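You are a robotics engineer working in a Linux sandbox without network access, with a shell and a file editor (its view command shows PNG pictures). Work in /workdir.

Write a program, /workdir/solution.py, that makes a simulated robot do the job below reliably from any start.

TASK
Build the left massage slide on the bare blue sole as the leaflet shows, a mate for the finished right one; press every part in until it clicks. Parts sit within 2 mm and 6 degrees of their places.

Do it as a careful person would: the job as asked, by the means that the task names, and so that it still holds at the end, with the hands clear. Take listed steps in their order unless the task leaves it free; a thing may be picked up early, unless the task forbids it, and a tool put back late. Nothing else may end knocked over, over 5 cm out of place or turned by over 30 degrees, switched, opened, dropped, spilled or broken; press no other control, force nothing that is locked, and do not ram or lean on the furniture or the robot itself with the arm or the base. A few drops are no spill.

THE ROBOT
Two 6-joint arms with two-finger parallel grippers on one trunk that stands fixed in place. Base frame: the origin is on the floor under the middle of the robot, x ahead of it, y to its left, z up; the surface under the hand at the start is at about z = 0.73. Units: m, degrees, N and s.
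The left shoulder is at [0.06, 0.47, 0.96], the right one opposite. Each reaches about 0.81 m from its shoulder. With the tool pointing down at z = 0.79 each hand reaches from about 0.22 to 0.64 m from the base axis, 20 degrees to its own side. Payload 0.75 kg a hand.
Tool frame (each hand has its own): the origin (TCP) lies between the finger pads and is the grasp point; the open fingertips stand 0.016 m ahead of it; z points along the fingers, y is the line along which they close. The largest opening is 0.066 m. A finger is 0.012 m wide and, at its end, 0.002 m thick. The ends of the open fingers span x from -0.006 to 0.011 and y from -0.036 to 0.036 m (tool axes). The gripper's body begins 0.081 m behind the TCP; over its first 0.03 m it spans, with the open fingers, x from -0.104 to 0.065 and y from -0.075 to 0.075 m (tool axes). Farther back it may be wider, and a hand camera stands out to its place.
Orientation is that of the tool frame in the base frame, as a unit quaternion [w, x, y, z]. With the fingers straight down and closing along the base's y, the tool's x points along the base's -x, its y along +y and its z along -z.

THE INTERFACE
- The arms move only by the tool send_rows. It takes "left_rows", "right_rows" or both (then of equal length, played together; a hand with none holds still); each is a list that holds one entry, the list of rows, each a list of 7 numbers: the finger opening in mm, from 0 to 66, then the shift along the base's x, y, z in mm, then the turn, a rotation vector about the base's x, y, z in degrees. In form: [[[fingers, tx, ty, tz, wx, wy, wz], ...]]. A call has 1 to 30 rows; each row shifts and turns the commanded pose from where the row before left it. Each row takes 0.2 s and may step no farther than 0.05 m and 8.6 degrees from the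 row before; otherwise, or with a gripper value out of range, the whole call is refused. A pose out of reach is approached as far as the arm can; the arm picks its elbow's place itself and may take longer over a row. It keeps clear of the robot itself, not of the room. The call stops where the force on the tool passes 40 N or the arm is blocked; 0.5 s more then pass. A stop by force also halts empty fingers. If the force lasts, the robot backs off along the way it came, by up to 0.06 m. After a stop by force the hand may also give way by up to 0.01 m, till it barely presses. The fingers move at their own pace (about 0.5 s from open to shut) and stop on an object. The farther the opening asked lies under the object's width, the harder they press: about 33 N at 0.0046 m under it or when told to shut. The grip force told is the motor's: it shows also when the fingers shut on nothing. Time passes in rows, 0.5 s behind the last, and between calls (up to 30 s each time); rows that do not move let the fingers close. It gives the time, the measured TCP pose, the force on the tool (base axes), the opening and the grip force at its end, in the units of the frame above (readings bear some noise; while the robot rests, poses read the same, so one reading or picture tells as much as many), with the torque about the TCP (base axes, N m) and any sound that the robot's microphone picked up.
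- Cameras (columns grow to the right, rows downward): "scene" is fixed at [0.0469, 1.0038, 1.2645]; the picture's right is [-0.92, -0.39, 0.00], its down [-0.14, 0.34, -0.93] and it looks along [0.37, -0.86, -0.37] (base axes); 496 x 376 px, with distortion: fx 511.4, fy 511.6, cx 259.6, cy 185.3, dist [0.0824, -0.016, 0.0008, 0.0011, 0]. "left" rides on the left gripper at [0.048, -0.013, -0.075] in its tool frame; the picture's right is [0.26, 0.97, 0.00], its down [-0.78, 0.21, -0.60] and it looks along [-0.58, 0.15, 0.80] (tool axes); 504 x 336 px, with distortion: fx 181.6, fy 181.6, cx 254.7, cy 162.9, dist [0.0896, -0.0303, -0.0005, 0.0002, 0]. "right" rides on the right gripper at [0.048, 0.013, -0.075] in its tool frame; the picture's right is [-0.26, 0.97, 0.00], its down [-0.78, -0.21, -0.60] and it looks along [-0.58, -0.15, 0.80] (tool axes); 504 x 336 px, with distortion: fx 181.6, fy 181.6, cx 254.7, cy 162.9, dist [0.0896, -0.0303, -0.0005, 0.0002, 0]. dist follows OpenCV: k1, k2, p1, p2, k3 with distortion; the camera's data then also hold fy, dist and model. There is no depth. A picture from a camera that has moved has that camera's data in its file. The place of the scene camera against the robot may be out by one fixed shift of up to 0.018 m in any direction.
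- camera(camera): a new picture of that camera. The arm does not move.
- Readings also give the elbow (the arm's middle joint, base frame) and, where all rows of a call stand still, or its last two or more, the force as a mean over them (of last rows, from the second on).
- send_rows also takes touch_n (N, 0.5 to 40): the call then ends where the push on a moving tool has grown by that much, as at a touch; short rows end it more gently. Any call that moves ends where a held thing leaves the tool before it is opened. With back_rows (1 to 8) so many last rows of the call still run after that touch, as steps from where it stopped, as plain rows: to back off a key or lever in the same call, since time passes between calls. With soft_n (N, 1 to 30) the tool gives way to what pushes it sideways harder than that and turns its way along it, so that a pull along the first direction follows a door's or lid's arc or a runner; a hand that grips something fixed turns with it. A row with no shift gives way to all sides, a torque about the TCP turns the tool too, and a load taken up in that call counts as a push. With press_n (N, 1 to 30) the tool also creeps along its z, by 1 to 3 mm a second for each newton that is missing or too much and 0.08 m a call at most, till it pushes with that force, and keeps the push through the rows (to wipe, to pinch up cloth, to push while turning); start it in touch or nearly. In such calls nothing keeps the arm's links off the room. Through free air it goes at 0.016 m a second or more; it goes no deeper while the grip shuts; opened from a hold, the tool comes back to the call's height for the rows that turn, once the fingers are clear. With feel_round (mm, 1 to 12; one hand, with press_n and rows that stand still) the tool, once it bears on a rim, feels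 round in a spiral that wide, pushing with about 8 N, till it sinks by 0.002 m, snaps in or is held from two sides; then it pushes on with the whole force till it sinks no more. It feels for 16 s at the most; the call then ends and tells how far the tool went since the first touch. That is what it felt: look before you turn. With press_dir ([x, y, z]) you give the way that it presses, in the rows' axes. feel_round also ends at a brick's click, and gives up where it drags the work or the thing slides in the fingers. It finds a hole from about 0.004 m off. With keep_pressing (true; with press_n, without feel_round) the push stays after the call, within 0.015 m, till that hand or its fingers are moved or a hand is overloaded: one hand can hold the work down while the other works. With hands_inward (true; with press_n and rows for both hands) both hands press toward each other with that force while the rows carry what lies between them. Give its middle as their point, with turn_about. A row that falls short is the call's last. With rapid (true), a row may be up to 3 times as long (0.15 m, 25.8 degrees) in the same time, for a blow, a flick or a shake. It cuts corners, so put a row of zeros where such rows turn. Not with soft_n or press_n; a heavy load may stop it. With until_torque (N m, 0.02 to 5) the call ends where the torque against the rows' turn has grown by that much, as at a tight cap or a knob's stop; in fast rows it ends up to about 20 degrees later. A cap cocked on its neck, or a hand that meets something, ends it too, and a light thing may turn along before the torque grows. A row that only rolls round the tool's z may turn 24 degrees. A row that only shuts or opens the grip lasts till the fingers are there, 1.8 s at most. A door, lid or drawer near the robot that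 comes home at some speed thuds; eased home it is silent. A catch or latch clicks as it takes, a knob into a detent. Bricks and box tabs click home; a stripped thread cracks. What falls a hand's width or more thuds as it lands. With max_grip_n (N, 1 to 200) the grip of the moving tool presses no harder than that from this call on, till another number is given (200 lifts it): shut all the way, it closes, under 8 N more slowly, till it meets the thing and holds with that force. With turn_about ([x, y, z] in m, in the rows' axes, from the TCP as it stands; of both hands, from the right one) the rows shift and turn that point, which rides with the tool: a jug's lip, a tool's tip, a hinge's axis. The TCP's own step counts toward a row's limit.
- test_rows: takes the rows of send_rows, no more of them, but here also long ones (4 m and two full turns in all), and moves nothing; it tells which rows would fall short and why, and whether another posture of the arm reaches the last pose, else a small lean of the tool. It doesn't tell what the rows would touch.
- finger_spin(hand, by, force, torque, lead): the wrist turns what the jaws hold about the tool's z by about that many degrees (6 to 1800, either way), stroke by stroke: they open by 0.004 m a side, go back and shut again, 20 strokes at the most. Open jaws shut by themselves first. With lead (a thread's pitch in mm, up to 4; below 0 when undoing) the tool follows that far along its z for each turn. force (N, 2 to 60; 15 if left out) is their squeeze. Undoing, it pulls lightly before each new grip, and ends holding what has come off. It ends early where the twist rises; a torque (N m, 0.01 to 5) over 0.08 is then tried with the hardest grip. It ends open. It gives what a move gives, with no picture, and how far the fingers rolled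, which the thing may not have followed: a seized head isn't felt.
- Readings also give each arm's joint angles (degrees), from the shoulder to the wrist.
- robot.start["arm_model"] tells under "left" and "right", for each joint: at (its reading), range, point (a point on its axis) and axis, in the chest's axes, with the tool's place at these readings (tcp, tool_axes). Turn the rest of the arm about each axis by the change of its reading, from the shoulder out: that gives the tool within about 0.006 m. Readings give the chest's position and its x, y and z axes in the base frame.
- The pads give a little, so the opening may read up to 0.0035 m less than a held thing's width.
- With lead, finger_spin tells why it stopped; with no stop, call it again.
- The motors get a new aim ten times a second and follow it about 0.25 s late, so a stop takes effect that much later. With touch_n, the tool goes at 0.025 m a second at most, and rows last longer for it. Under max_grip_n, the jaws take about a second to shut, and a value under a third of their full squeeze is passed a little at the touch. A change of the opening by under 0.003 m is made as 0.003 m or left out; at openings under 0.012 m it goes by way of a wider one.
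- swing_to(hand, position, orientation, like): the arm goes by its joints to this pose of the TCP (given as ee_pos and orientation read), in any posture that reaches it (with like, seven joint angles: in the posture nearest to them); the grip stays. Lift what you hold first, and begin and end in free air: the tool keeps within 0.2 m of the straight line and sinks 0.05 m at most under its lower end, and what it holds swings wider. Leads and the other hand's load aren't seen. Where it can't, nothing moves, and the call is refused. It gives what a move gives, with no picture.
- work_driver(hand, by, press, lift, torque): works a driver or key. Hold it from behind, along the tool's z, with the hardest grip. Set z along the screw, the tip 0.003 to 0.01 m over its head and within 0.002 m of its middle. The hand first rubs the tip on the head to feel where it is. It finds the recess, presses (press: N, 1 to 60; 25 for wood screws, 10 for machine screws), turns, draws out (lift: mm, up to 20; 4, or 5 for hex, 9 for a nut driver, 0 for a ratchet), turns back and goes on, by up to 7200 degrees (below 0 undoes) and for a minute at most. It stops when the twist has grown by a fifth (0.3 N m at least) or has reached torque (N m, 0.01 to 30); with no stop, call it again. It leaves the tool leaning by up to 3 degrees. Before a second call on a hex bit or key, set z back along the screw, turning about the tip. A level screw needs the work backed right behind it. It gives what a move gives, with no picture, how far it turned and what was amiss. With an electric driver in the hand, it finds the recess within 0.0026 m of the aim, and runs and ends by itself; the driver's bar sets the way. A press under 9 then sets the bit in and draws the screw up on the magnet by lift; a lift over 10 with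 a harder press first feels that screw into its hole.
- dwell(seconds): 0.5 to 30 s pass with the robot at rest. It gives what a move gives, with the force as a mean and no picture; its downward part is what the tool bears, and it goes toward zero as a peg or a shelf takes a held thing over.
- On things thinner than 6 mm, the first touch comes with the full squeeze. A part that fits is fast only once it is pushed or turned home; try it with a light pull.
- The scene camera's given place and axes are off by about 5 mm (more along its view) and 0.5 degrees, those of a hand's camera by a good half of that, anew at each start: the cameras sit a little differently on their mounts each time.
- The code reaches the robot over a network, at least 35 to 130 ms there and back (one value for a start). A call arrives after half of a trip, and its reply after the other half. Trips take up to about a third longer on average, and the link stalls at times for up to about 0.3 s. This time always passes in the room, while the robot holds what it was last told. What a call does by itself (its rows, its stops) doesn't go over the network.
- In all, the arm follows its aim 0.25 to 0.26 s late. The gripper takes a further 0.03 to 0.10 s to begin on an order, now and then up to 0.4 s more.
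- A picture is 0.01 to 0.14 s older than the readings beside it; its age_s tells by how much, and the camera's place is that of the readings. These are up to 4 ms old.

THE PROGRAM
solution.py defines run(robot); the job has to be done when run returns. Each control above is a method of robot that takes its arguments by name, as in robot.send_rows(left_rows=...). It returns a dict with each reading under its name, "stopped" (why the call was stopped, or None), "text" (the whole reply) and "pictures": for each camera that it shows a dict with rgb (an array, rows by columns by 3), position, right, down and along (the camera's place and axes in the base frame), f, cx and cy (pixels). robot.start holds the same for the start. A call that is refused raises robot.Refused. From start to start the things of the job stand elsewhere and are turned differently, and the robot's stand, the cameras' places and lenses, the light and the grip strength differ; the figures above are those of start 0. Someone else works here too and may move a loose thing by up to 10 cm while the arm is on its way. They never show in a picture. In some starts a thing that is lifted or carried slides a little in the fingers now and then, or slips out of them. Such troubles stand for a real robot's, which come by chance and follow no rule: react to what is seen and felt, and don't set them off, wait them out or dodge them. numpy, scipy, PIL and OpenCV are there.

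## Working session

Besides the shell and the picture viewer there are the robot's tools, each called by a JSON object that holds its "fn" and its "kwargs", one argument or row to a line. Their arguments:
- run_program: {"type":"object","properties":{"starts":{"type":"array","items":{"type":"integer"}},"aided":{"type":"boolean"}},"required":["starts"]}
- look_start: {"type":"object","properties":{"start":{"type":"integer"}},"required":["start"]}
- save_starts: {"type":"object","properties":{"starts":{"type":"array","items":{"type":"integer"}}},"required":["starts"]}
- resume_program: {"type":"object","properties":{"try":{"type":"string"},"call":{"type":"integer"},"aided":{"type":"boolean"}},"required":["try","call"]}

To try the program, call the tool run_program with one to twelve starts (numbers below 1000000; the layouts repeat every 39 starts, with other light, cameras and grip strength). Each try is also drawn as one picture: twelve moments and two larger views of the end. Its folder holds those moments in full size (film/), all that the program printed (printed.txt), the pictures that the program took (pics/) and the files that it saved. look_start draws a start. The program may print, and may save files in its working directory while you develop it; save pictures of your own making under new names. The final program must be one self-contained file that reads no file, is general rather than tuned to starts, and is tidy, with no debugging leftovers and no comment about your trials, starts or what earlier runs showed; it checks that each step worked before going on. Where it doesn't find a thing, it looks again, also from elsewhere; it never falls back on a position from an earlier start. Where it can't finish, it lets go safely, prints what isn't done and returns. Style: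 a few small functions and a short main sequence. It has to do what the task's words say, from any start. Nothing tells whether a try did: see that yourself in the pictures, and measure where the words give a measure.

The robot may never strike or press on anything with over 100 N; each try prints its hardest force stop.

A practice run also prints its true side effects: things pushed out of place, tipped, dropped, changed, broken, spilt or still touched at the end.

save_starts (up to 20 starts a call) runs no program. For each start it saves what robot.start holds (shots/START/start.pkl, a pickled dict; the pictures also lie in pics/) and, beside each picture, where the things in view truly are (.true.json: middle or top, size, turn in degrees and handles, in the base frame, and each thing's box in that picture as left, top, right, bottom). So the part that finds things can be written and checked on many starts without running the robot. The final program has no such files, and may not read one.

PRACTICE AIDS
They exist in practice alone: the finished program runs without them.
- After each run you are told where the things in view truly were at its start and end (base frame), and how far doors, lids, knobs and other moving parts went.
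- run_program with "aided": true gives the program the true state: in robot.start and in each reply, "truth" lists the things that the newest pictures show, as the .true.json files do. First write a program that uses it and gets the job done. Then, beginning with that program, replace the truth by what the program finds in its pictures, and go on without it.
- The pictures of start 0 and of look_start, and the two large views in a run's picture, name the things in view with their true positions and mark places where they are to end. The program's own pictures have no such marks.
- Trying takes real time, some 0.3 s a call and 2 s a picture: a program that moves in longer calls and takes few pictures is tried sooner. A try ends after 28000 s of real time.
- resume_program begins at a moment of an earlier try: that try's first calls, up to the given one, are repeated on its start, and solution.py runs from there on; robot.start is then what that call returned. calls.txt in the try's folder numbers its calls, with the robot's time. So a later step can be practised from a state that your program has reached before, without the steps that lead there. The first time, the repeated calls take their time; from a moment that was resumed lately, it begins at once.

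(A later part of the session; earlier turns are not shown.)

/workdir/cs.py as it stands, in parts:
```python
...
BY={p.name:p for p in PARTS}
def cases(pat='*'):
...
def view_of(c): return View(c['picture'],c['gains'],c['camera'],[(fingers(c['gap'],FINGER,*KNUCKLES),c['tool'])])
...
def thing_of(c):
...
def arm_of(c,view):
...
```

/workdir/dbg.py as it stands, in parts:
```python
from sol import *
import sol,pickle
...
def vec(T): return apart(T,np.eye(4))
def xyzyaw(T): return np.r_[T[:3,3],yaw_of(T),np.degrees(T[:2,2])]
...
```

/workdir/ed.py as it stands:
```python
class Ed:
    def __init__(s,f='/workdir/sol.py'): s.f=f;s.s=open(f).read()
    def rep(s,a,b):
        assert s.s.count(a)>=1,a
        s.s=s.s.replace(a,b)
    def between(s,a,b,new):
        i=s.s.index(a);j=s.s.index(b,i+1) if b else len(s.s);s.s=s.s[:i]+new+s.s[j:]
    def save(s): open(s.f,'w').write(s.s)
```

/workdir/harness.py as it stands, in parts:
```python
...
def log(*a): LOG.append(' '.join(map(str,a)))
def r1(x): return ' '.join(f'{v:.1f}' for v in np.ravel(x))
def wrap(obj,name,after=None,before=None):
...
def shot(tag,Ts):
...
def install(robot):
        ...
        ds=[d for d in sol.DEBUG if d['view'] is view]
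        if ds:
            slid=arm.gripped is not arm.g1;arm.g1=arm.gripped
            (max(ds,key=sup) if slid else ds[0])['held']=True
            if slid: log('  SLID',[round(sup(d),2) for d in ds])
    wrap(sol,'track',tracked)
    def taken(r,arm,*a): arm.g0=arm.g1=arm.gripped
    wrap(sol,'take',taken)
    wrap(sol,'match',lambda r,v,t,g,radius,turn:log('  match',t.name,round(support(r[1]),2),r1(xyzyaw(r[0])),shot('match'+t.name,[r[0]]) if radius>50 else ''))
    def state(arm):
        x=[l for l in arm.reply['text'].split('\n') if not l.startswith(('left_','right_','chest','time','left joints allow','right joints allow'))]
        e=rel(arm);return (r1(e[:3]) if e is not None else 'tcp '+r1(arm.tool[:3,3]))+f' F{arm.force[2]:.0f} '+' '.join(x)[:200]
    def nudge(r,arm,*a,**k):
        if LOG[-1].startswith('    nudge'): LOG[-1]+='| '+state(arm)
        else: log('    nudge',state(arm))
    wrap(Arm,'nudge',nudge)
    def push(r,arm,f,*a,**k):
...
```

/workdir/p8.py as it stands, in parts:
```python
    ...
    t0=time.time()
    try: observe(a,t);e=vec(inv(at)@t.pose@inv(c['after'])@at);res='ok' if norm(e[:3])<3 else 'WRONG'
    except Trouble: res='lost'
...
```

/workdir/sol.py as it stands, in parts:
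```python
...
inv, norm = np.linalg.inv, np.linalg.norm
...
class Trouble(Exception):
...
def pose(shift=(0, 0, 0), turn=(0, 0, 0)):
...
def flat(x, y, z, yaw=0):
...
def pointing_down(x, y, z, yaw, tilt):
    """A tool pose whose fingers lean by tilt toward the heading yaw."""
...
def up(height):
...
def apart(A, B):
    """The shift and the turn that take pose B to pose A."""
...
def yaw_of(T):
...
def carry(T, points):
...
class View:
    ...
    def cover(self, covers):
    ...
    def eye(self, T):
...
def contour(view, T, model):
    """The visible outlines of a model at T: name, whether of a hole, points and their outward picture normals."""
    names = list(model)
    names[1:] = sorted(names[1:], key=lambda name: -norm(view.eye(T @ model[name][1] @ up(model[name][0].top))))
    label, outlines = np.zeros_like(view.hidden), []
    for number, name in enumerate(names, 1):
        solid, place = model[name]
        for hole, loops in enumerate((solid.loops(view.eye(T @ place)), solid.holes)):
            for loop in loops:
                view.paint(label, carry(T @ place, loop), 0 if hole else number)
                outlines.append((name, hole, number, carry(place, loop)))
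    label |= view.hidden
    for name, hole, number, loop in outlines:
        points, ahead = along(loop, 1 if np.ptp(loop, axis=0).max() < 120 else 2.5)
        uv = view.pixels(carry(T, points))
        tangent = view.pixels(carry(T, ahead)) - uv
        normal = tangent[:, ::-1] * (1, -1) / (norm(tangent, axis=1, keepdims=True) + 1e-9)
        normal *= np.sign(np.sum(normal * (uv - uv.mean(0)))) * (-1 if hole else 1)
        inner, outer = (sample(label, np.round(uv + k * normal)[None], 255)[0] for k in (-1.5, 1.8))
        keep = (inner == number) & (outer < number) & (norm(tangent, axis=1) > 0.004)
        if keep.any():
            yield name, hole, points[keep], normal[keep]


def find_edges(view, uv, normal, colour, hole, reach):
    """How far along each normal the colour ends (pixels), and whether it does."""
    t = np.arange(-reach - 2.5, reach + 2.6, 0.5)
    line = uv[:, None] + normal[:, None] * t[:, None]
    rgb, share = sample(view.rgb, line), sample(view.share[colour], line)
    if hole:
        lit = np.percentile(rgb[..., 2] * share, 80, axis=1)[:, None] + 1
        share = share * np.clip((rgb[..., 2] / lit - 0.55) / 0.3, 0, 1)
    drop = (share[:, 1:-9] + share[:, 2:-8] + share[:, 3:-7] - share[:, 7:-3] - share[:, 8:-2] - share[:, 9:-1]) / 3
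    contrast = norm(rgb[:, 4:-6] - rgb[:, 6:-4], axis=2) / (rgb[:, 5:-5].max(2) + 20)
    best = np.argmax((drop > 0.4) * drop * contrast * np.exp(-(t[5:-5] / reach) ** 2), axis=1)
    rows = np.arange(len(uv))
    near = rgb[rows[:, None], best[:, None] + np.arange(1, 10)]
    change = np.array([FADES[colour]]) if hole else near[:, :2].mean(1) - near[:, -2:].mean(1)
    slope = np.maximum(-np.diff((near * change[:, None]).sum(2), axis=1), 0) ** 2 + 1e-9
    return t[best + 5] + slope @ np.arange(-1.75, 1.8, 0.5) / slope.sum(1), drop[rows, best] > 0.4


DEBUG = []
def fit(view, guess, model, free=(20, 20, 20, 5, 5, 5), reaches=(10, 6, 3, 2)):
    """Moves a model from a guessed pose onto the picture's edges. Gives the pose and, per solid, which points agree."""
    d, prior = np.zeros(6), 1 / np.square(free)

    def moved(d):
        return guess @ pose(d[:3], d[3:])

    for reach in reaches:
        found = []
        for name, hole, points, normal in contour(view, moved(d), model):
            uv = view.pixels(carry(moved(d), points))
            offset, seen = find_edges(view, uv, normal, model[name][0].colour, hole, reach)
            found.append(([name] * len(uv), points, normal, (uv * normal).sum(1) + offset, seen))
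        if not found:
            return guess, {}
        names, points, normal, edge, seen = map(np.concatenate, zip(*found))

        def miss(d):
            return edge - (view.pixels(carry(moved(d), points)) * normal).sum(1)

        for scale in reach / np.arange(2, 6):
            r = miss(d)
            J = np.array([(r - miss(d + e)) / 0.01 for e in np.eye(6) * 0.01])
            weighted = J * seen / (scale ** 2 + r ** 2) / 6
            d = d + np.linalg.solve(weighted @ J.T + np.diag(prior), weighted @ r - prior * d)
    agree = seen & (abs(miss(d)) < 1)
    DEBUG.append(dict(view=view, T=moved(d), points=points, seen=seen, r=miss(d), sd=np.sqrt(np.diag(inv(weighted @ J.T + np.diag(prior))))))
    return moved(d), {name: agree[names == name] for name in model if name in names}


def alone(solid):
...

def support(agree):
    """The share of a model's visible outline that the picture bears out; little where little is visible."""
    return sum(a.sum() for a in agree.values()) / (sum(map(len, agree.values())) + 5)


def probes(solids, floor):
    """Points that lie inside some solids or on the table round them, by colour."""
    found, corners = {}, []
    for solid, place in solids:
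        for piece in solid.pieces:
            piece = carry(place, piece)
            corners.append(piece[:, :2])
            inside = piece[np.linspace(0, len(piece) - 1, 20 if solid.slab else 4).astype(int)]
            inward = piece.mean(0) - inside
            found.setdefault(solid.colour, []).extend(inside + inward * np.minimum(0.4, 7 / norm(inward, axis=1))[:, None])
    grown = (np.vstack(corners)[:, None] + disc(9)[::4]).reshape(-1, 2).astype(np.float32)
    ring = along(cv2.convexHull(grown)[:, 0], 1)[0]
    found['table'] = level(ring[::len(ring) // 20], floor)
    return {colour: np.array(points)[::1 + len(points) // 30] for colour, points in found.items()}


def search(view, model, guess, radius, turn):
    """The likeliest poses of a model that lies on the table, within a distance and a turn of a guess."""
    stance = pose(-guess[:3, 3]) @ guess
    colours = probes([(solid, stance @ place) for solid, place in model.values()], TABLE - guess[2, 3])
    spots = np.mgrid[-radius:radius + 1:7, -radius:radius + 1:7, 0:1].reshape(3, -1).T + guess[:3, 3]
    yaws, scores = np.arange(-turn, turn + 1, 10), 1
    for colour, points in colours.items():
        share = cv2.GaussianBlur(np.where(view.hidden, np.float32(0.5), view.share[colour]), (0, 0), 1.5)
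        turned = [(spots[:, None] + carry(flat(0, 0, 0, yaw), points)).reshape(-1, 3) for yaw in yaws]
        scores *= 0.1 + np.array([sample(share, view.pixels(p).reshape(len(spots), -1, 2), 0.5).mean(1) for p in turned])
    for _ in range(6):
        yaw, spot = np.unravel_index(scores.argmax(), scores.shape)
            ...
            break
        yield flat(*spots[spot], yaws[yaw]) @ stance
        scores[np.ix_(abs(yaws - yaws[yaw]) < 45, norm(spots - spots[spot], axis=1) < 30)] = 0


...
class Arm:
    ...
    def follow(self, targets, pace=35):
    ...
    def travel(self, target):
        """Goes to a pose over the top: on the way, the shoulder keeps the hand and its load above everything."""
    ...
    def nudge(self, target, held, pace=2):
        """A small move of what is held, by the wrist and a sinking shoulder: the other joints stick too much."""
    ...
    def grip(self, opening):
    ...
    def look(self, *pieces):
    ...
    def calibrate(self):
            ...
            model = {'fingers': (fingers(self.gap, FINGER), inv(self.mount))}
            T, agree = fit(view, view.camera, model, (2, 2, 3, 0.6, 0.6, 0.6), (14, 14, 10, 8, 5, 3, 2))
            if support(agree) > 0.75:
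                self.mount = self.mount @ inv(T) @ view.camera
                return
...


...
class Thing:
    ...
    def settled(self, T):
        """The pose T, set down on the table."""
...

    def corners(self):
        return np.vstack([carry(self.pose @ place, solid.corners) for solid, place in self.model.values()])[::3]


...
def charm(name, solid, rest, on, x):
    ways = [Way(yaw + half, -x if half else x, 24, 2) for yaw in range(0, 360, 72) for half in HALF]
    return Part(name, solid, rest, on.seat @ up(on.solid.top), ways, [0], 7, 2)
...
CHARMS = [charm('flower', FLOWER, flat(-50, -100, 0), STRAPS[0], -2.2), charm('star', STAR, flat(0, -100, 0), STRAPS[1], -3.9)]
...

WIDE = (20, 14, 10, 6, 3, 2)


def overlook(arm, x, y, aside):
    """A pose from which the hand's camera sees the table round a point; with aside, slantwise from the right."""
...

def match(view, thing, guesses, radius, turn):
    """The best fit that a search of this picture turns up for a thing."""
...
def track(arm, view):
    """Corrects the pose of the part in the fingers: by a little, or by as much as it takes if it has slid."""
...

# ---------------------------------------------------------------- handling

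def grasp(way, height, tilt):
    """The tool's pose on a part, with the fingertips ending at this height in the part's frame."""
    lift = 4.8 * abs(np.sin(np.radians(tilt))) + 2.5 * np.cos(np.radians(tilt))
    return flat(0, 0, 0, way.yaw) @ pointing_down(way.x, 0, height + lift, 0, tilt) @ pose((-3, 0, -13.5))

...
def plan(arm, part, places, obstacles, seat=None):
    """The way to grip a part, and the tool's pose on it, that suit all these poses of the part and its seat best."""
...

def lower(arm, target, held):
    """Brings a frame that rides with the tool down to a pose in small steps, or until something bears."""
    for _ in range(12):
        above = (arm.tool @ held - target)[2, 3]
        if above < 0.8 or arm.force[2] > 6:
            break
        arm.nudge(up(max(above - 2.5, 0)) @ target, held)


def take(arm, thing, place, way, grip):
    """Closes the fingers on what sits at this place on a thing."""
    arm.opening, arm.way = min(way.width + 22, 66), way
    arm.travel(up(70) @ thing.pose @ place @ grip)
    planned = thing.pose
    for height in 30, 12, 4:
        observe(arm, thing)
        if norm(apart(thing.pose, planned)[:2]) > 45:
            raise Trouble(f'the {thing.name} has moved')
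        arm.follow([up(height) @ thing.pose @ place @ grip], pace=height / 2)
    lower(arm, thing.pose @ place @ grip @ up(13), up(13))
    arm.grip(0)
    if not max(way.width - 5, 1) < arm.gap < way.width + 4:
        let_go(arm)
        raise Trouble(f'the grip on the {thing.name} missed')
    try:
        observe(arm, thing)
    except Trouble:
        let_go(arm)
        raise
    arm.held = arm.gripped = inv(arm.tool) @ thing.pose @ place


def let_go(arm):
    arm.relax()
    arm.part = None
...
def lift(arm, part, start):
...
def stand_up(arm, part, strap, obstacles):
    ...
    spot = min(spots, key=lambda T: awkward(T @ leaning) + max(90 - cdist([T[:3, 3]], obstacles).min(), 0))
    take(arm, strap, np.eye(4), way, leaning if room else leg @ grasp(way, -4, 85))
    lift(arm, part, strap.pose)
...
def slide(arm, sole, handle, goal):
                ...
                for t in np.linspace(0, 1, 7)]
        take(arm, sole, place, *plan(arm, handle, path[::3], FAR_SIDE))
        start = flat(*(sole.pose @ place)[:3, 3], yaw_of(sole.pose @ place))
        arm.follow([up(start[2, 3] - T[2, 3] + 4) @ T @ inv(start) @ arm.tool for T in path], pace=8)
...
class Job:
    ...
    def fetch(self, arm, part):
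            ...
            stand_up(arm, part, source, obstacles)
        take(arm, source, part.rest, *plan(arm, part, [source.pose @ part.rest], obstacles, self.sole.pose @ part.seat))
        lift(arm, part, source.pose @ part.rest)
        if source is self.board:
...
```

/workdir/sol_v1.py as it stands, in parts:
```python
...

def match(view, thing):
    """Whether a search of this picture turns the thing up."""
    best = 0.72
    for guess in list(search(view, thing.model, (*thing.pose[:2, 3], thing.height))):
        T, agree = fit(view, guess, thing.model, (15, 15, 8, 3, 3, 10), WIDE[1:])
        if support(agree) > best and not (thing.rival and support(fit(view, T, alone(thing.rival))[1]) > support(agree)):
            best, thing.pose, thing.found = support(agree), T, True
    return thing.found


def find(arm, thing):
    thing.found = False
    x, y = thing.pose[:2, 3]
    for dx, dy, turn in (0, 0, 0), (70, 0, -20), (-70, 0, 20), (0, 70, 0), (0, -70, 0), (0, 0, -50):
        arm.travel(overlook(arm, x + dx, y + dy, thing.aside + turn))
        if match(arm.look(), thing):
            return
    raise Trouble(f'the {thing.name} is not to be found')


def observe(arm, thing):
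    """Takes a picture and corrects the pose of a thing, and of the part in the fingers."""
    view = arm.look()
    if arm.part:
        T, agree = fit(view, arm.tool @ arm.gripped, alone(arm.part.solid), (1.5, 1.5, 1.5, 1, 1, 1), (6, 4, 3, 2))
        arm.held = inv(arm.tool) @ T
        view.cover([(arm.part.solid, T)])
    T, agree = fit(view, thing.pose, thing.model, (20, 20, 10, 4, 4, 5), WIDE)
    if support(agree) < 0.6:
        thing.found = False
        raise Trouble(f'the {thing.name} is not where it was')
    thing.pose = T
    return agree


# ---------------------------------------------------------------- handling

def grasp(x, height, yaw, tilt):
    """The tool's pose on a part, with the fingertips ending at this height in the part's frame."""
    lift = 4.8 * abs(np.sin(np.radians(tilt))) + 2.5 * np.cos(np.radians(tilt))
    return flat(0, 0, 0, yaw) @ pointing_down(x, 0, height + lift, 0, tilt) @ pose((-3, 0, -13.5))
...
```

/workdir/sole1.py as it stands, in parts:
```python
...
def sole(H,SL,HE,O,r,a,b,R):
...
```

```bash
cd /workdir && cat > p9.py <<'EOF'
from cs import *
C=list(cases('*start90'))
c=C[27];v=view_of(c);t=thing_of(c);a=arm_of(c,v);track(a,v)
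T,ag=fit(v,C[29]['after'],t.model,(20,20,10,4,4,5),WIDE);T,ag=fit(v,T,t.model,(20,20,10,4,4,5),WIDE);print(xyzyaw(T),support(ag),xyzyaw(c['before']))
for g in search(v,t.model,t.settled(t.pose),42,10):
    T,ag=fit(v,g,t.model,(15,15,10,5,5,10),WIDE[1:]);T2,ag2=fit(v,T,t.model,(15,15,10,5,5,10),WIDE[1:]);T3,ag3=fit(v,g,t.model,(15,15,10,5,5,10),WIDE);print(xyzyaw(g),xyzyaw(T),support(ag),support(ag2),support(ag3))
c=C[29];v=view_of(c);t=thing_of(c);a=arm_of(c,v);track(a,v);T=c['before']
for i in range(3): T,ag=fit(v,T,t.model,(20,20,10,4,4,5),WIDE);print(xyzyaw(T),support(ag))
EOF
python p9.py
```

```text
[408.27 -29.09 741.97 -82.52   5.04   0.65] 0.9845261121856866 [408.97 -48.9  750.89 -89.04   1.93   0.36]
[415.97 -69.9  750.   -99.04   0.     0.  ] [ 409.92  -65.81  749.85 -101.38   -1.17   -8.93] 0.10550458715596331 0.12089201877934272 0.1076388888888889
[450.97 -76.9  750.   -99.04   0.     0.  ] [448.36 -77.75 745.61 -96.31  -6.57  -1.34] 0.11907514450867052 0.10093896713615023 0.12441314553990611
[380.97 -62.9  750.   -79.04   0.     0.  ] [380.16 -57.87 753.41 -80.96  -2.48  -6.75] 0.08579088471849866 0.14533333333333334 0.1502659574468085
[443.97 -41.9  750.   -79.04   0.     0.  ] [440.15 -39.25 748.08 -80.57   1.38 -10.64] 0.1806020066889632 0.21296296296296297 0.16007194244604317
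[443.97  -6.9  750.   -99.04   0.     0.  ] [444.4    1.08 753.05 -94.91   1.98   3.7 ] 0.0842911877394636 0.078125 0.0703125
[387.97 -13.9  750.   -99.04   0.     0.  ] [381.51 -17.37 743.23 -96.92   3.07   4.6 ] 0.14345991561181434 0.1738241308793456 0.14012738853503184
[396.35 -38.16 754.7  -91.4    2.66  -8.59] 0.10336239103362391
[396.01 -32.17 761.76 -88.6    4.62 -15.37] 0.11984021304926765
[376.22 -20.43 780.4  -92.24   8.24 -23.85] 0.146218487394958
```

```bash
cd /workdir && cat > p10.py <<'EOF'
from cs import *
import sys,time
rng=np.random.default_rng(0);prev=None;out={}
ct=sol.contour
def run(v,t,reaches,holes_from):
    T=t.pose
    big=[r for r in reaches if r>holes_from];small=[r for r in reaches if r<=holes_from]
    src=sol.find_edges
    def fe(view,uv,normal,colour,hole,reach):
        o,s=src(view,uv,normal,colour,hole,reach);return o,s&(not hole or reach<=holes_from)
    sol.find_edges=fe
    try: return fit(v,T,t.model,(20,20,10,4,4,5),reaches)
    finally: sol.find_edges=src
V={'now':(WIDE,99),'h10':(WIDE,10),'40':((40,28)+WIDE,99),'40h10':((40,28)+WIDE,10),'40h14':((40,28)+WIDE,14),'60h10':((60,40,28)+WIDE,10),'40,40h10':((40,40,28)+WIDE,10)}
for c in cases(sys.argv[1]):
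    if c['kind']!='observe': continue
    first=(c['name'],c['ctx'])!=prev;prev=(c['name'],c['ctx'])
    if not(first and c['ok']) or rng.random()>(1 if c['ctx'] in('toe ridge','heel cushion') else .2): continue
    v=view_of(c);t=thing_of(c);a=arm_of(c,v)
    if a.part: track(a,v)
    for rep in range(2):
        r=rng.uniform(12,32);h=rng.uniform(0,7);at=c['after']@(BY[c['ctx']].seat if c['part'] else BY[c['ctx']].rest if c['name']=='board' else np.eye(4))
        t.pose=pose(at[:3,3]+(r*np.cos(h),r*np.sin(h),rng.uniform(-10,10)),(*rng.uniform(-4,4,2),rng.uniform(-8,8)))@pose(-at[:3,3])@c['after']
        row=[]
        for k,(re,hf) in V.items():
            T,ag=run(v,t,re,hf);row.append(support(ag)>.75 and norm(vec(inv(at)@T@inv(c['after'])@at)[:3])<3)
        sol.DEBUG.clear();out.setdefault(c['name'],[]).append(row)
print(list(V))
for k,o in out.items(): print(k,len(o),np.mean(o,0))
EOF
export OMP_NUM_THREADS=1 OPENBLAS_NUM_THREADS=1; python p10.py '*start[18]*' > a.txt 2>&1 & python p10.py '*start[79]*' > b.txt 2>&1; wait; cat a.txt b.txt
```

```text
['now', 'h10', '40', '40h10', '40h14', '60h10', '40,40h10']
heel cushion 8 [0.88 0.88 1.   1.   1.   1.   1.  ]
sole 48 [0.44 0.71 0.81 0.94 0.94 1.   0.94]
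board 30 [0.73 0.77 0.93 0.97 0.97 1.   0.97]
tall strap 2 [1. 1. 1. 1. 1. 1. 1.]
['now', 'h10', '40', '40h10', '40h14', '60h10', '40,40h10']
heel cushion 8 [1. 1. 1. 1. 1. 1. 1.]
sole 44 [0.41 0.66 0.84 1.   1.   1.   1.  ]
board 34 [0.74 0.85 1.   1.   1.   1.   1.  ]
tall strap 2 [0.5 0.5 1.  1.  1.  1.  1. ]
```

```bash
cd /workdir && cat > e5.py <<'EOF'
from ed import Ed
e=Ed()
e.rep('''        for name, hole, points, normal in contour(view, moved(d), model):
            uv =''','''        for name, hole, points, normal in contour(view, moved(d), model):
            if hole and reach > 10:    # from afar, one hole looks like the next
                continue
            uv =''')
e.rep("DEBUG = []\ndef fit(view, guess, model, free=(20, 20, 20, 5, 5, 5), reaches=(10, 6, 3, 2)):\n    \"\"\"Moves a model from a guessed pose onto the picture's edges. Gives the pose and, per solid, which points agree.\"\"\"",
'''DEBUG = []
def fit(view, guess, model, free, farthest):
    """Moves a model from a guessed pose onto edges at most so many pixels off; free: how far it may shift and turn.
    Gives the share of its visible outline that the picture bears out (little where little is visible), and the pose."""''')
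e.rep("    for reach in reaches:\n","    for reach in [farthest] + [r for r in (40, 28, 20, 14, 10, 6, 3, 2) if r < farthest]:\n")
e.rep("for name, hole, points, normal in contour(view, moved(d), model):","for colour, hole, points, normal in contour(view, moved(d), model):")
e.rep("model[name][0].colour, hole, reach)","colour, hole, reach)")
e.rep("found.append(([name] * len(uv), points,","found.append((points,")
e.rep("            return guess, {}\n        names, points,","            return Fit(0, guess)\n        points,")
e.rep("    agree = seen & (abs(miss(d)) < 1)\n","")
e.rep("    return moved(d), {name: agree[names == name] for name in model if name in names}\n",
"    return Fit(np.sum(seen & (abs(miss(d)) < 1)) / (len(seen) + 5), moved(d))\n\n\ndef best(*fits):\n    return max(fits, key=lambda found: found.support)\n")
e.between("def support(agree):","def probes(","")
e.rep("DEBUG = []\n","Fit = namedtuple('Fit', 'support pose')\nDEBUG = []\n\n\n")
e.rep('''name, whether of a hole, points''','''colour, whether of a hole, points''')
e.rep("outlines.append((name, hole,","outlines.append((solid.colour, hole,")
e.rep("for name, hole, number, loop in outlines:","for colour, hole, number, loop in outlines:")
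e.rep("yield name, hole, points[keep]","yield colour, hole, points[keep]")
e.rep('''def search(view, model, guess, radius, turn):
    """The likeliest poses of a model that lies on the table, within a distance and a turn of a guess."""''','''def search(view, model, guess, radius=160):
    """The likeliest poses of a model that lies on the table, turned any way, within a distance of a guess."""''')
e.rep("np.arange(-turn, turn + 1, 10), 1","np.arange(0, 360, 10), 1")
e.rep("abs(yaws - yaws[yaw]) < 45","abs((yaws - yaws[yaw] + 180) % 360 - 180) < 45")
e.rep('''            T, agree = fit(view, view.camera, model, (2, 2, 3, 0.6, 0.6, 0.6), (14, 14, 10, 8, 5, 3, 2))
            if support(agree) > 0.75:
''','''            support, T = fit(view, view.camera, model, (2, 2, 3, 0.6, 0.6, 0.6), 16)
            if support > 0.75:
''')
e.rep("WIDE = (20, 14, 10, 6, 3, 2)\n\n\n","")
e.between("def match(","# ---------------------------------------------------------------- handling",'''def match(view, thing):
    """The best fit that a search of this picture turns up for a thing."""
    fits = [Fit(0, thing.pose)]
    for stance in thing.stances:
        for guess in search(view, thing.model, flat(*thing.pose[:2, 3], 0) @ stance):
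            support, T = found = fit(view, guess, thing.model, (15, 15, 10, 5, 5, 10), 14)
            if support > best(*fits).support and norm(apart(T, thing.settled(T))[3:]) < 9:
                if not thing.rival or fit(view, T, alone(thing.rival), (20, 20, 20, 5, 5, 5), 10).support < support:
                    fits.append(found)
    return best(*fits)


def find(arm, thing):
    x, y = thing.pose[:2, 3]
    for dx, dy, turn in (0, 0, 0), (70, 0, -20), (-70, 0, 20), (0, 70, 0), (0, -70, 0), (0, 0, -50):
        arm.travel(overlook(arm, x + dx, y + dy, thing.aside + turn))
        support, T = match(arm.look(), thing)
        if support > 0.72:
            thing.pose, thing.found = thing.settled(T), True
            return
    raise Trouble(f'the {thing.name} is not to be found')


def track(arm, view):
    """Corrects the pose of the part in the fingers: by a little, or by as much as it takes if it has slid."""
    pinch = flat(*carry(inv(arm.gripped), (3, 0, 10)), arm.way.yaw)
    guess, model = arm.tool @ arm.gripped @ pinch, {'it': (arm.part.solid, inv(pinch))}
    support, T = fit(view, guess, model, (1.5, 0.6, 1.5, 0.5, 1.2, arm.way.swivel), 6)
    if support < 0.65:
        slid = best(*(fit(view, up(-drop) @ guess, model, (2, 0.6, 4, 0.5, 6, 2 * arm.way.swivel), 10) for drop in (0, 5)))
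        if slid.support > support + 0.2:
            T, arm.gripped = slid.pose, inv(arm.tool) @ slid.pose @ inv(pinch)
    arm.held = inv(arm.tool) @ T @ inv(pinch)
    view.cover([(arm.part.solid, arm.tool @ arm.held)])


def realign(view, thing, name):
    """Corrects the turn of a charm, which can pivot in its hole."""
    solid, place = thing.model[name]
    support, T = best(*(fit(view, thing.where(name) @ flat(0, 0, 0, yaw), alone(solid), (1, 1, 1, 0.5, 0.5, 10), 4) for yaw in (0, -24, 24)))
    if support > 0.65:
        thing.model[name] = solid, place @ flat(0, 0, 0, yaw_of(inv(thing.where(name)) @ T))


def observe(arm, thing, wanted=None):
    """Takes a picture and corrects the pose of a thing, of the part that is wanted from it, and of the one in hand."""
    view = arm.look()
    if arm.part:
        track(arm, view)
    found = fit(view, thing.pose, thing.model, (20, 20, 10, 4, 4, 5), 14)
    if found.support < 0.8:
        found = best(found, fit(view, thing.pose, thing.model, (20, 20, 10, 4, 4, 5), 60))
    if found.support < 0.6:
        thing.found = False
        raise Trouble(f'the {thing.name} is not where it was')
    thing.pose = found.pose
    if wanted in CHARMS:
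        realign(view, thing, wanted.name)


''')
e.rep('''    def corners(self):''','''    def where(self, name):
        return self.pose @ self.model[name][1]

    def corners(self):''')
e.rep('''    lift = 4.8 * abs(np.sin(np.radians(tilt))) + 2.5 * np.cos(np.radians(tilt))
    return flat(0, 0, 0, way.yaw) @ pointing_down(way.x, 0, height + lift, 0, tilt) @ pose((-3, 0, -13.5))''',
'''    lift = 4.8 * abs(np.sin(np.radians(tilt))) + 5 * np.cos(np.radians(tilt))
    return flat(0, 0, 0, way.yaw) @ pointing_down(way.x, 0, height + lift, 0, tilt) @ pose((-3, 0, -11))''')
e.between("def lower(","def let_go(",'''def lower(arm, target, held):
    """Brings a frame that rides with the tool down to a pose in small steps, or until something bears."""
    for _ in range(12):
        *aside, above = (arm.tool @ held - target)[:3, 3]
        if above < 0.8 and norm(aside) < 1.3 or arm.force[2] > 6:
            break
        arm.nudge(up(max(above - 2, 0)) @ target, held)


def take(arm, thing, part, way, grip):
    """Closes the fingers on a part of a thing."""
    arm.opening, arm.way = min(way.width + 22, 66), way
    planned = thing.where(part.name)
    arm.travel(up(70) @ planned @ grip)
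    for height in 30, 12, 5:
        observe(arm, thing, part)
        change = apart(thing.where(part.name), planned)
        if norm(change[:2]) > 45 or abs(change[5]) > 20:
            thing.found = False
            raise Trouble(f'the {part.name} has moved')
        arm.follow([up(height) @ thing.where(part.name) @ grip], pace=height / 2)
    lower(arm, thing.where(part.name) @ grip @ up(13), up(13))
    arm.grip(0)
    try:
        if not max(way.width - 5, 1) < arm.gap < way.width + 4:
            raise Trouble(f'the grip on the {part.name} missed')
        observe(arm, thing, part)
    except Trouble:
        let_go(arm)
        raise
    arm.held = arm.gripped = inv(arm.tool) @ thing.where(part.name)


''')
e.rep("take(arm, strap, np.eye(4), way,","take(arm, strap, part, way,")
e.rep("take(arm, sole, place, *plan","take(arm, sole, handle, *plan")
e.rep("start = flat(*(sole.pose @ place)[:3, 3], yaw_of(sole.pose @ place))","start = flat(*sole.where(handle.name)[:3, 3], yaw_of(sole.where(handle.name)))")
e.rep('''        take(arm, source, part.rest, *plan(arm, part, [source.pose @ part.rest], obstacles, self.sole.pose @ part.seat))
        lift(arm, part, source.pose @ part.rest)''','''        take(arm, source, part, *plan(arm, part, [source.where(part.name)], obstacles, self.sole.pose @ part.seat))
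        lift(arm, part, source.where(part.name))''')
e.rep("-x if half else x, 24, 2)","-x if half else x, 24, 4)")
e.save()
h=Ed('/workdir/harness.py')
h.rep("lambda r,v,t,g,radius,turn:log('  match',t.name,round(support(r[1]),2),r1(xyzyaw(r[0])),shot('match'+t.name,[r[0]]) if radius>50 else '')","lambda r,v,t:log('  match',t.name,round(r[0],2),r1(xyzyaw(r[1])),shot('match'+t.name,[r[1]]))")
h.rep("    def taken(","    wrap(sol,'realign',lambda r,v,t,n:log('  turn',n,r1(yaw_of(t.model[n][1]))))\n    def taken(")
h.save()
EOF
python e5.py; grep -n "support\|WIDE" sol.py; sed -i 's/try: observe(a,t)/try: observe(a,t)/' p8.py; sed -i 's/^from sol import \*/from sol import */' dbg.py; cat > p11.py <<'EOF'
from cs import *
import sys
for c in cases(sys.argv[1]):
    t=thing_of(c)
    if c['kind']=='find':
        v=view_of(c);s,T=match(v,t);print(c['id'],'find',c['name'],round(c['sup'],2),round(s,2),apart(T,c['after'])[[0,1,2,5]],flush=True)
    elif c['name']=='board' and c['ctx'] in('star','flower'):
        v=view_of(c);a=arm_of(c,v)
        try: observe(a,t,BY[c['ctx']])
        except Trouble as e: print(e)
        ds=sol.DEBUG;print(c['id'],c['ctx'],round(c['gap']),'yaw',round(yaw_of(t.model[c['ctx']][1]),1),[round(float(np.mean(d['seen']&(abs(d['r'])<1))),2) for d in ds],flush=True)
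    sol.DEBUG.clear()
EOF
export OMP_NUM_THREADS=1 OPENBLAS_NUM_THREADS=1; python p11.py '*start[18]*' > a.txt 2>&1 & python p11.py '*start[79]*' > b.txt 2>&1; wait; cat a.txt b.txt
```

```text
274:Fit = namedtuple('Fit', 'support pose')
311:    return max(fits, key=lambda found: found.support)
506:            support, T = fit(view, view.camera, model, (2, 2, 3, 0.6, 0.6, 0.6), 16)
507:            if support > 0.75:
590:            support, T = found = fit(view, guess, thing.model, (15, 15, 10, 5, 5, 10), 14)
591:            if support > best(*fits).support and norm(apart(T, thing.settled(T))[3:]) < 9:
592:                if not thing.rival or fit(view, T, alone(thing.rival), (20, 20, 20, 5, 5, 5), 10).support < support:
601:        support, T = match(arm.look(), thing)
602:        if support > 0.72:
612:    support, T = fit(view, guess, model, (1.5, 0.6, 1.5, 0.5, 1.2, arm.way.swivel), 6)
613:    if support < 0.65:
615:        if slid.support > support + 0.2:
624:    support, T = best(*(fit(view, thing.where(name) @ flat(0, 0, 0, yaw), alone(solid), (1, 1, 1, 0.5, 0.5, 10), 4) for yaw in (0, -24, 24)))
625:    if support > 0.65:
635:    if found.support < 0.8:
637:    if found.support < 0.6:
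100:0 find sole 0.99 0.99 [-0. -0.  0.  0.]
100:1 find tall strap 0.91 0.91 [-0.02  0.   -0.04  0.02]
100:2 find low strap 0.86 0.86 [  -0.04    0.     -0.02 -179.53]
100:3 find heel cushion 0.95 0.95 [0. 0. 0. 0.]
100:21 find board 0.95 0.95 [ 0.13  0.02 -0.17 -0.01]
100:113 flower 46 yaw 0.5 [0.98, 0.99, 0.98, 0.98]
100:114 flower 46 yaw -0.2 [0.98, 1.0, 0.99, 1.0]
100:115 flower 46 yaw -0.2 [0.98, 0.99, 0.98, 0.98]
100:116 flower 22 yaw -1.1 [0.95, 1.0, 1.0, 0.98]
100:120 star 46 yaw -0.5 [0.99, 0.93, 0.96, 0.93]
100:121 star 46 yaw -0.4 [1.0, 1.0, 0.98, 1.0]
100:122 star 46 yaw -0.7 [1.0, 0.99, 0.98, 0.99]
100:123 star 22 yaw -0.4 [0.95, 0.98, 0.98, 0.94]
114:0 find sole 0.99 0.99 [ 0.  0. -0. -0.]
114:1 find tall strap 0.91 0.94 [ 0.05  0.11 -0.09 -0.03]
114:2 find low strap 0.79 0.79 [ 0.08  0.22 -0.15 -0.03]
114:3 find heel cushion 0.9 0.9 [ 0.  0. -0. -0.]
114:21 find board 0.86 0.85 [-0.04 -0.03 -0.01  0.01]
114:116 flower 46 yaw 0.1 [0.98, 0.99, 0.98, 0.94]
114:117 flower 46 yaw -0.4 [0.98, 0.97, 0.98, 0.96]
114:118 flower 46 yaw 0.4 [0.98, 0.97, 0.96, 0.98]
114:119 flower 22 yaw -1.2 [0.99, 1.0, 0.93, 1.0]
114:126 star 46 yaw 0.2 [0.98, 0.92, 0.92, 0.92]
114:127 star 46 yaw -0.1 [0.99, 1.0, 0.97, 0.96]
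114:128 star 46 yaw 0.7 [0.99, 0.97, 0.95, 0.99]
114:129 star 22 yaw 0.6 [0.98, 0.98, 0.97, 0.94]
81:0 find sole 0.99 0.99 [-0.  0.  0.  0.]
81:1 find tall strap 0.89 0.91 [  -0.01   -0.05    0.13 -179.65]
81:2 find low strap 0.84 0.83 [  0.01   0.02  -0.03 179.83]
81:3 find heel cushion 0.9 0.9 [-0.  0.  0.  0.]
81:21 find board 0.93 0.92 [ 0.06 -0.02  0.    0.  ]
81:116 flower 46 yaw -0.1 [0.19, 0.99, 0.97, 0.96, 0.92]
81:117 flower 46 yaw 0.0 [0.99, 0.99, 0.98, 0.97]
81:118 flower 46 yaw 0.8 [0.99, 0.99, 0.98, 1.0]
81:119 flower 22 yaw 0.8 [0.93, 1.0, 0.89, 0.95]
81:123 star 46 yaw 0.1 [0.98, 0.98, 0.95, 0.95]
81:124 star 46 yaw 0.4 [0.96, 0.97, 0.94, 0.98]
81:125 star 46 yaw -0.7 [0.96, 0.98, 0.94, 0.95]
81:126 star 46 yaw -4.9 [0.94, 0.95, 0.97, 0.93]
81:127 star 46 yaw -4.5 [0.91, 0.97, 0.97, 0.89]
81:128 star 46 yaw -4.2 [0.93, 1.0, 1.0, 0.93]
81:129 star 22 yaw -6.6 [0.9, 1.0, 1.0, 0.16]
86:0 find sole 0.97 0.97 [ 0.  0. -0. -0.]
86:1 find tall strap 0.86 0.88 [ -0.02   0.18  -0.08 179.85]
86:2 find low strap 0.84 0.87 [ -0.04  -0.23   0.1  179.97]
86:3 find heel cushion 0.0 0 [0. 0. 0. 0.]
86:4 find heel cushion 0.97 0.97 [0. 0. 0. 0.]
86:22 find board 0.95 0.94 [ 0.03  0.02  0.01 -0.01]
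86:132 flower 46 yaw 0.5 [0.96, 0.92, 0.93, 0.93]
86:133 flower 46 yaw -0.9 [0.99, 0.96, 0.97, 0.94]
86:134 flower 46 yaw -0.9 [0.98, 0.98, 0.99, 0.97]
86:135 flower 22 yaw 0.9 [0.89, 1.0, 0.94, 0.98]
86:139 star 46 yaw 0.8 [0.98, 0.93, 0.91, 0.94]
86:140 star 46 yaw -0.6 [0.99, 0.95, 0.97, 0.95]
86:141 star 46 yaw 0.1 [0.98, 0.96, 0.96, 0.95]
86:142 star 22 yaw -1.7 [0.9, 0.98, 0.98, 0.81]
78:0 find sole 0.98 0.98 [-0.  0. -0.  0.]
78:1 find tall strap 0.85 0.85 [ 0.04  0.12 -0.11 -0.07]
78:2 find low strap 0.88 0.89 [ 0.01 -0.09  0.06 -0.01]
78:3 find heel cushion 0.81 0.81 [0. 0. 0. 0.]
78:21 find board 0.96 0.95 [ 0.08 -0.04 -0.03  0.01]
78:116 flower 46 yaw 0.3 [0.98, 0.98, 0.97, 0.96]
78:117 flower 46 yaw -0.2 [0.99, 0.96, 0.98, 0.96]
78:118 flower 46 yaw 0.0 [0.99, 1.0, 0.97, 0.99]
78:119 flower 22 yaw 1.3 [0.97, 0.98, 0.92, 0.98]
78:123 star 46 yaw 0.1 [1.0, 0.98, 0.98, 0.97]
78:124 star 46 yaw -0.1 [1.0, 0.96, 0.99, 0.97]
78:125 star 46 yaw 0.9 [0.99, 0.94, 0.92, 0.97]
78:126 star 22 yaw 0.7 [0.92, 0.94, 0.82, 0.95]
90:0 find sole 0.94 0.94 [ 0. -0.  0. -0.]
90:1 find tall strap 0.83 0.87 [  0.02   0.05  -0.1  179.78]
90:2 find low strap 0.71 0.71 [-0.   -0.03 -0.01 -0.02]
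90:3 find low strap 0.81 0.83 [ 0.01  0.03 -0.05 -0.03]
90:4 find heel cushion 0.76 0.76 [0. 0. 0. 0.]
90:22 find board 0.97 0.97 [ 0.08 -0.03  0.01 -0.01]
90:28 find sole 0.84 0.84 [ 0. -0.  0. -0.]
90:154 flower 46 yaw 0.5 [0.96, 0.93, 0.91, 0.94]
90:155 flower 46 yaw -1.7 [0.97, 0.98, 0.98, 0.98]
90:156 flower 46 yaw -0.4 [0.93, 0.97, 0.96, 0.95]
90:157 flower 22 yaw -1.6 [0.9, 0.96, 0.98, 0.94]
90:164 star 46 yaw 0.4 [0.98, 0.99, 0.94, 0.99]
90:165 star 46 yaw 0.2 [0.99, 0.99, 0.97, 0.98]
90:166 star 46 yaw 0.1 [0.96, 0.97, 0.95, 0.96]
90:167 star 22 yaw -0.4 [0.98, 0.97, 0.97, 0.94]
97:0 find sole 0.98 0.98 [-0. -0.  0.  0.]
97:1 find tall strap 0.83 0.85 [   0.11    0.22   -0.11 -179.45]
97:2 find low strap 0.74 0.76 [   0.06    0.16   -0.09 -179.13]
97:3 find heel cushion 0.85 0.85 [0. 0. 0. 0.]
97:21 find board 0.94 0.93 [ 0.08  0.02 -0.04  0.  ]
97:119 flower 46 yaw -0.9 [0.98, 0.91, 0.92, 0.92]
97:120 flower 46 yaw 0.8 [0.99, 0.97, 0.97, 0.98]
97:121 flower 46 yaw -0.8 [0.99, 0.96, 0.98, 0.95]
97:122 flower 22 yaw 3.1 [0.86, 1.0, 0.47, 0.96]
97:126 star 46 yaw 0.3 [1.0, 0.98, 0.96, 0.98]
97:127 star 46 yaw -0.1 [1.0, 0.99, 0.95, 0.96]
97:128 star 46 yaw -0.5 [0.99, 0.97, 0.97, 0.92]
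97:129 star 46 yaw 26.1 [0.85, 0.95, 0.95, 0.97]
97:130 star 46 yaw 26.1 [0.79, 0.79, 0.82, 0.92, 0.98]
97:131 star 46 yaw -45.2 [0.78, 0.79, 0.86, 0.96, 0.96]
97:132 star 22 yaw 31.9 [0.76, 0.76, 0.26, 0.92, 0.94]
97:133 find board 0.94 0.97 [-0.08  0.31 -0.52 -0.  ]
97:134 star 46 yaw 0.0 [0.82, 0.22, 0.23, 0.47]
97:135 star 46 yaw 0.0 [0.79, 0.8, 0.22, 0.2, 0.46]
97:136 find board 0.84 0.92 [-0.04  0.25 -0.89 -0.07]
97:137 star 46 yaw 0.0 [0.84, 0.24, 0.21, 0.43]
97:138 star 46 yaw 0.0 [0.79, 0.78, 0.15, 0.19, 0.41]
the board is not where it was
97:139 star 46 yaw 0.0 [0.6, 0.6]
97:140 star 46 yaw 5.7 [0.91, 1.0, 0.03, 0.94]
97:141 star 46 yaw 5.7 [0.84, 0.94, 0.4, 0.96]
97:142 star 46 yaw 4.8 [0.83, 0.96, 0.44, 0.94]
97:143 star 22 yaw 5.4 [0.85, 0.93, 0.34, 0.9]
98:0 find sole 0.99 0.99 [-0. -0. -0.  0.]
98:1 find tall strap 0.83 0.84 [-0.05 -0.23 -0.01  0.01]
98:2 find low strap 0.76 0.76 [ 0. -0.  0. -0.]
98:3 find heel cushion 0.88 0.88 [0. 0. 0. 0.]
98:21 find board 0.94 0.94 [ 0.03 -0.03  0.05 -0.  ]
98:113 flower 46 yaw -0.1 [1.0, 0.99, 0.99, 0.99]
98:114 flower 46 yaw -0.4 [0.98, 0.98, 0.98, 0.98]
98:115 flower 46 yaw -0.6 [0.96, 0.99, 0.97, 0.98]
98:116 flower 22 yaw -0.7 [0.99, 1.0, 0.92, 0.96]
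98:120 star 46 yaw 0.1 [0.99, 0.98, 0.96, 0.96]
98:121 star 46 yaw 0.6 [0.99, 0.96, 0.94, 0.97]
98:122 star 46 yaw 0.7 [0.98, 0.96, 0.92, 0.97]
98:123 star 22 yaw 7.6 [0.87, 0.86, 0.32, 0.83]
```

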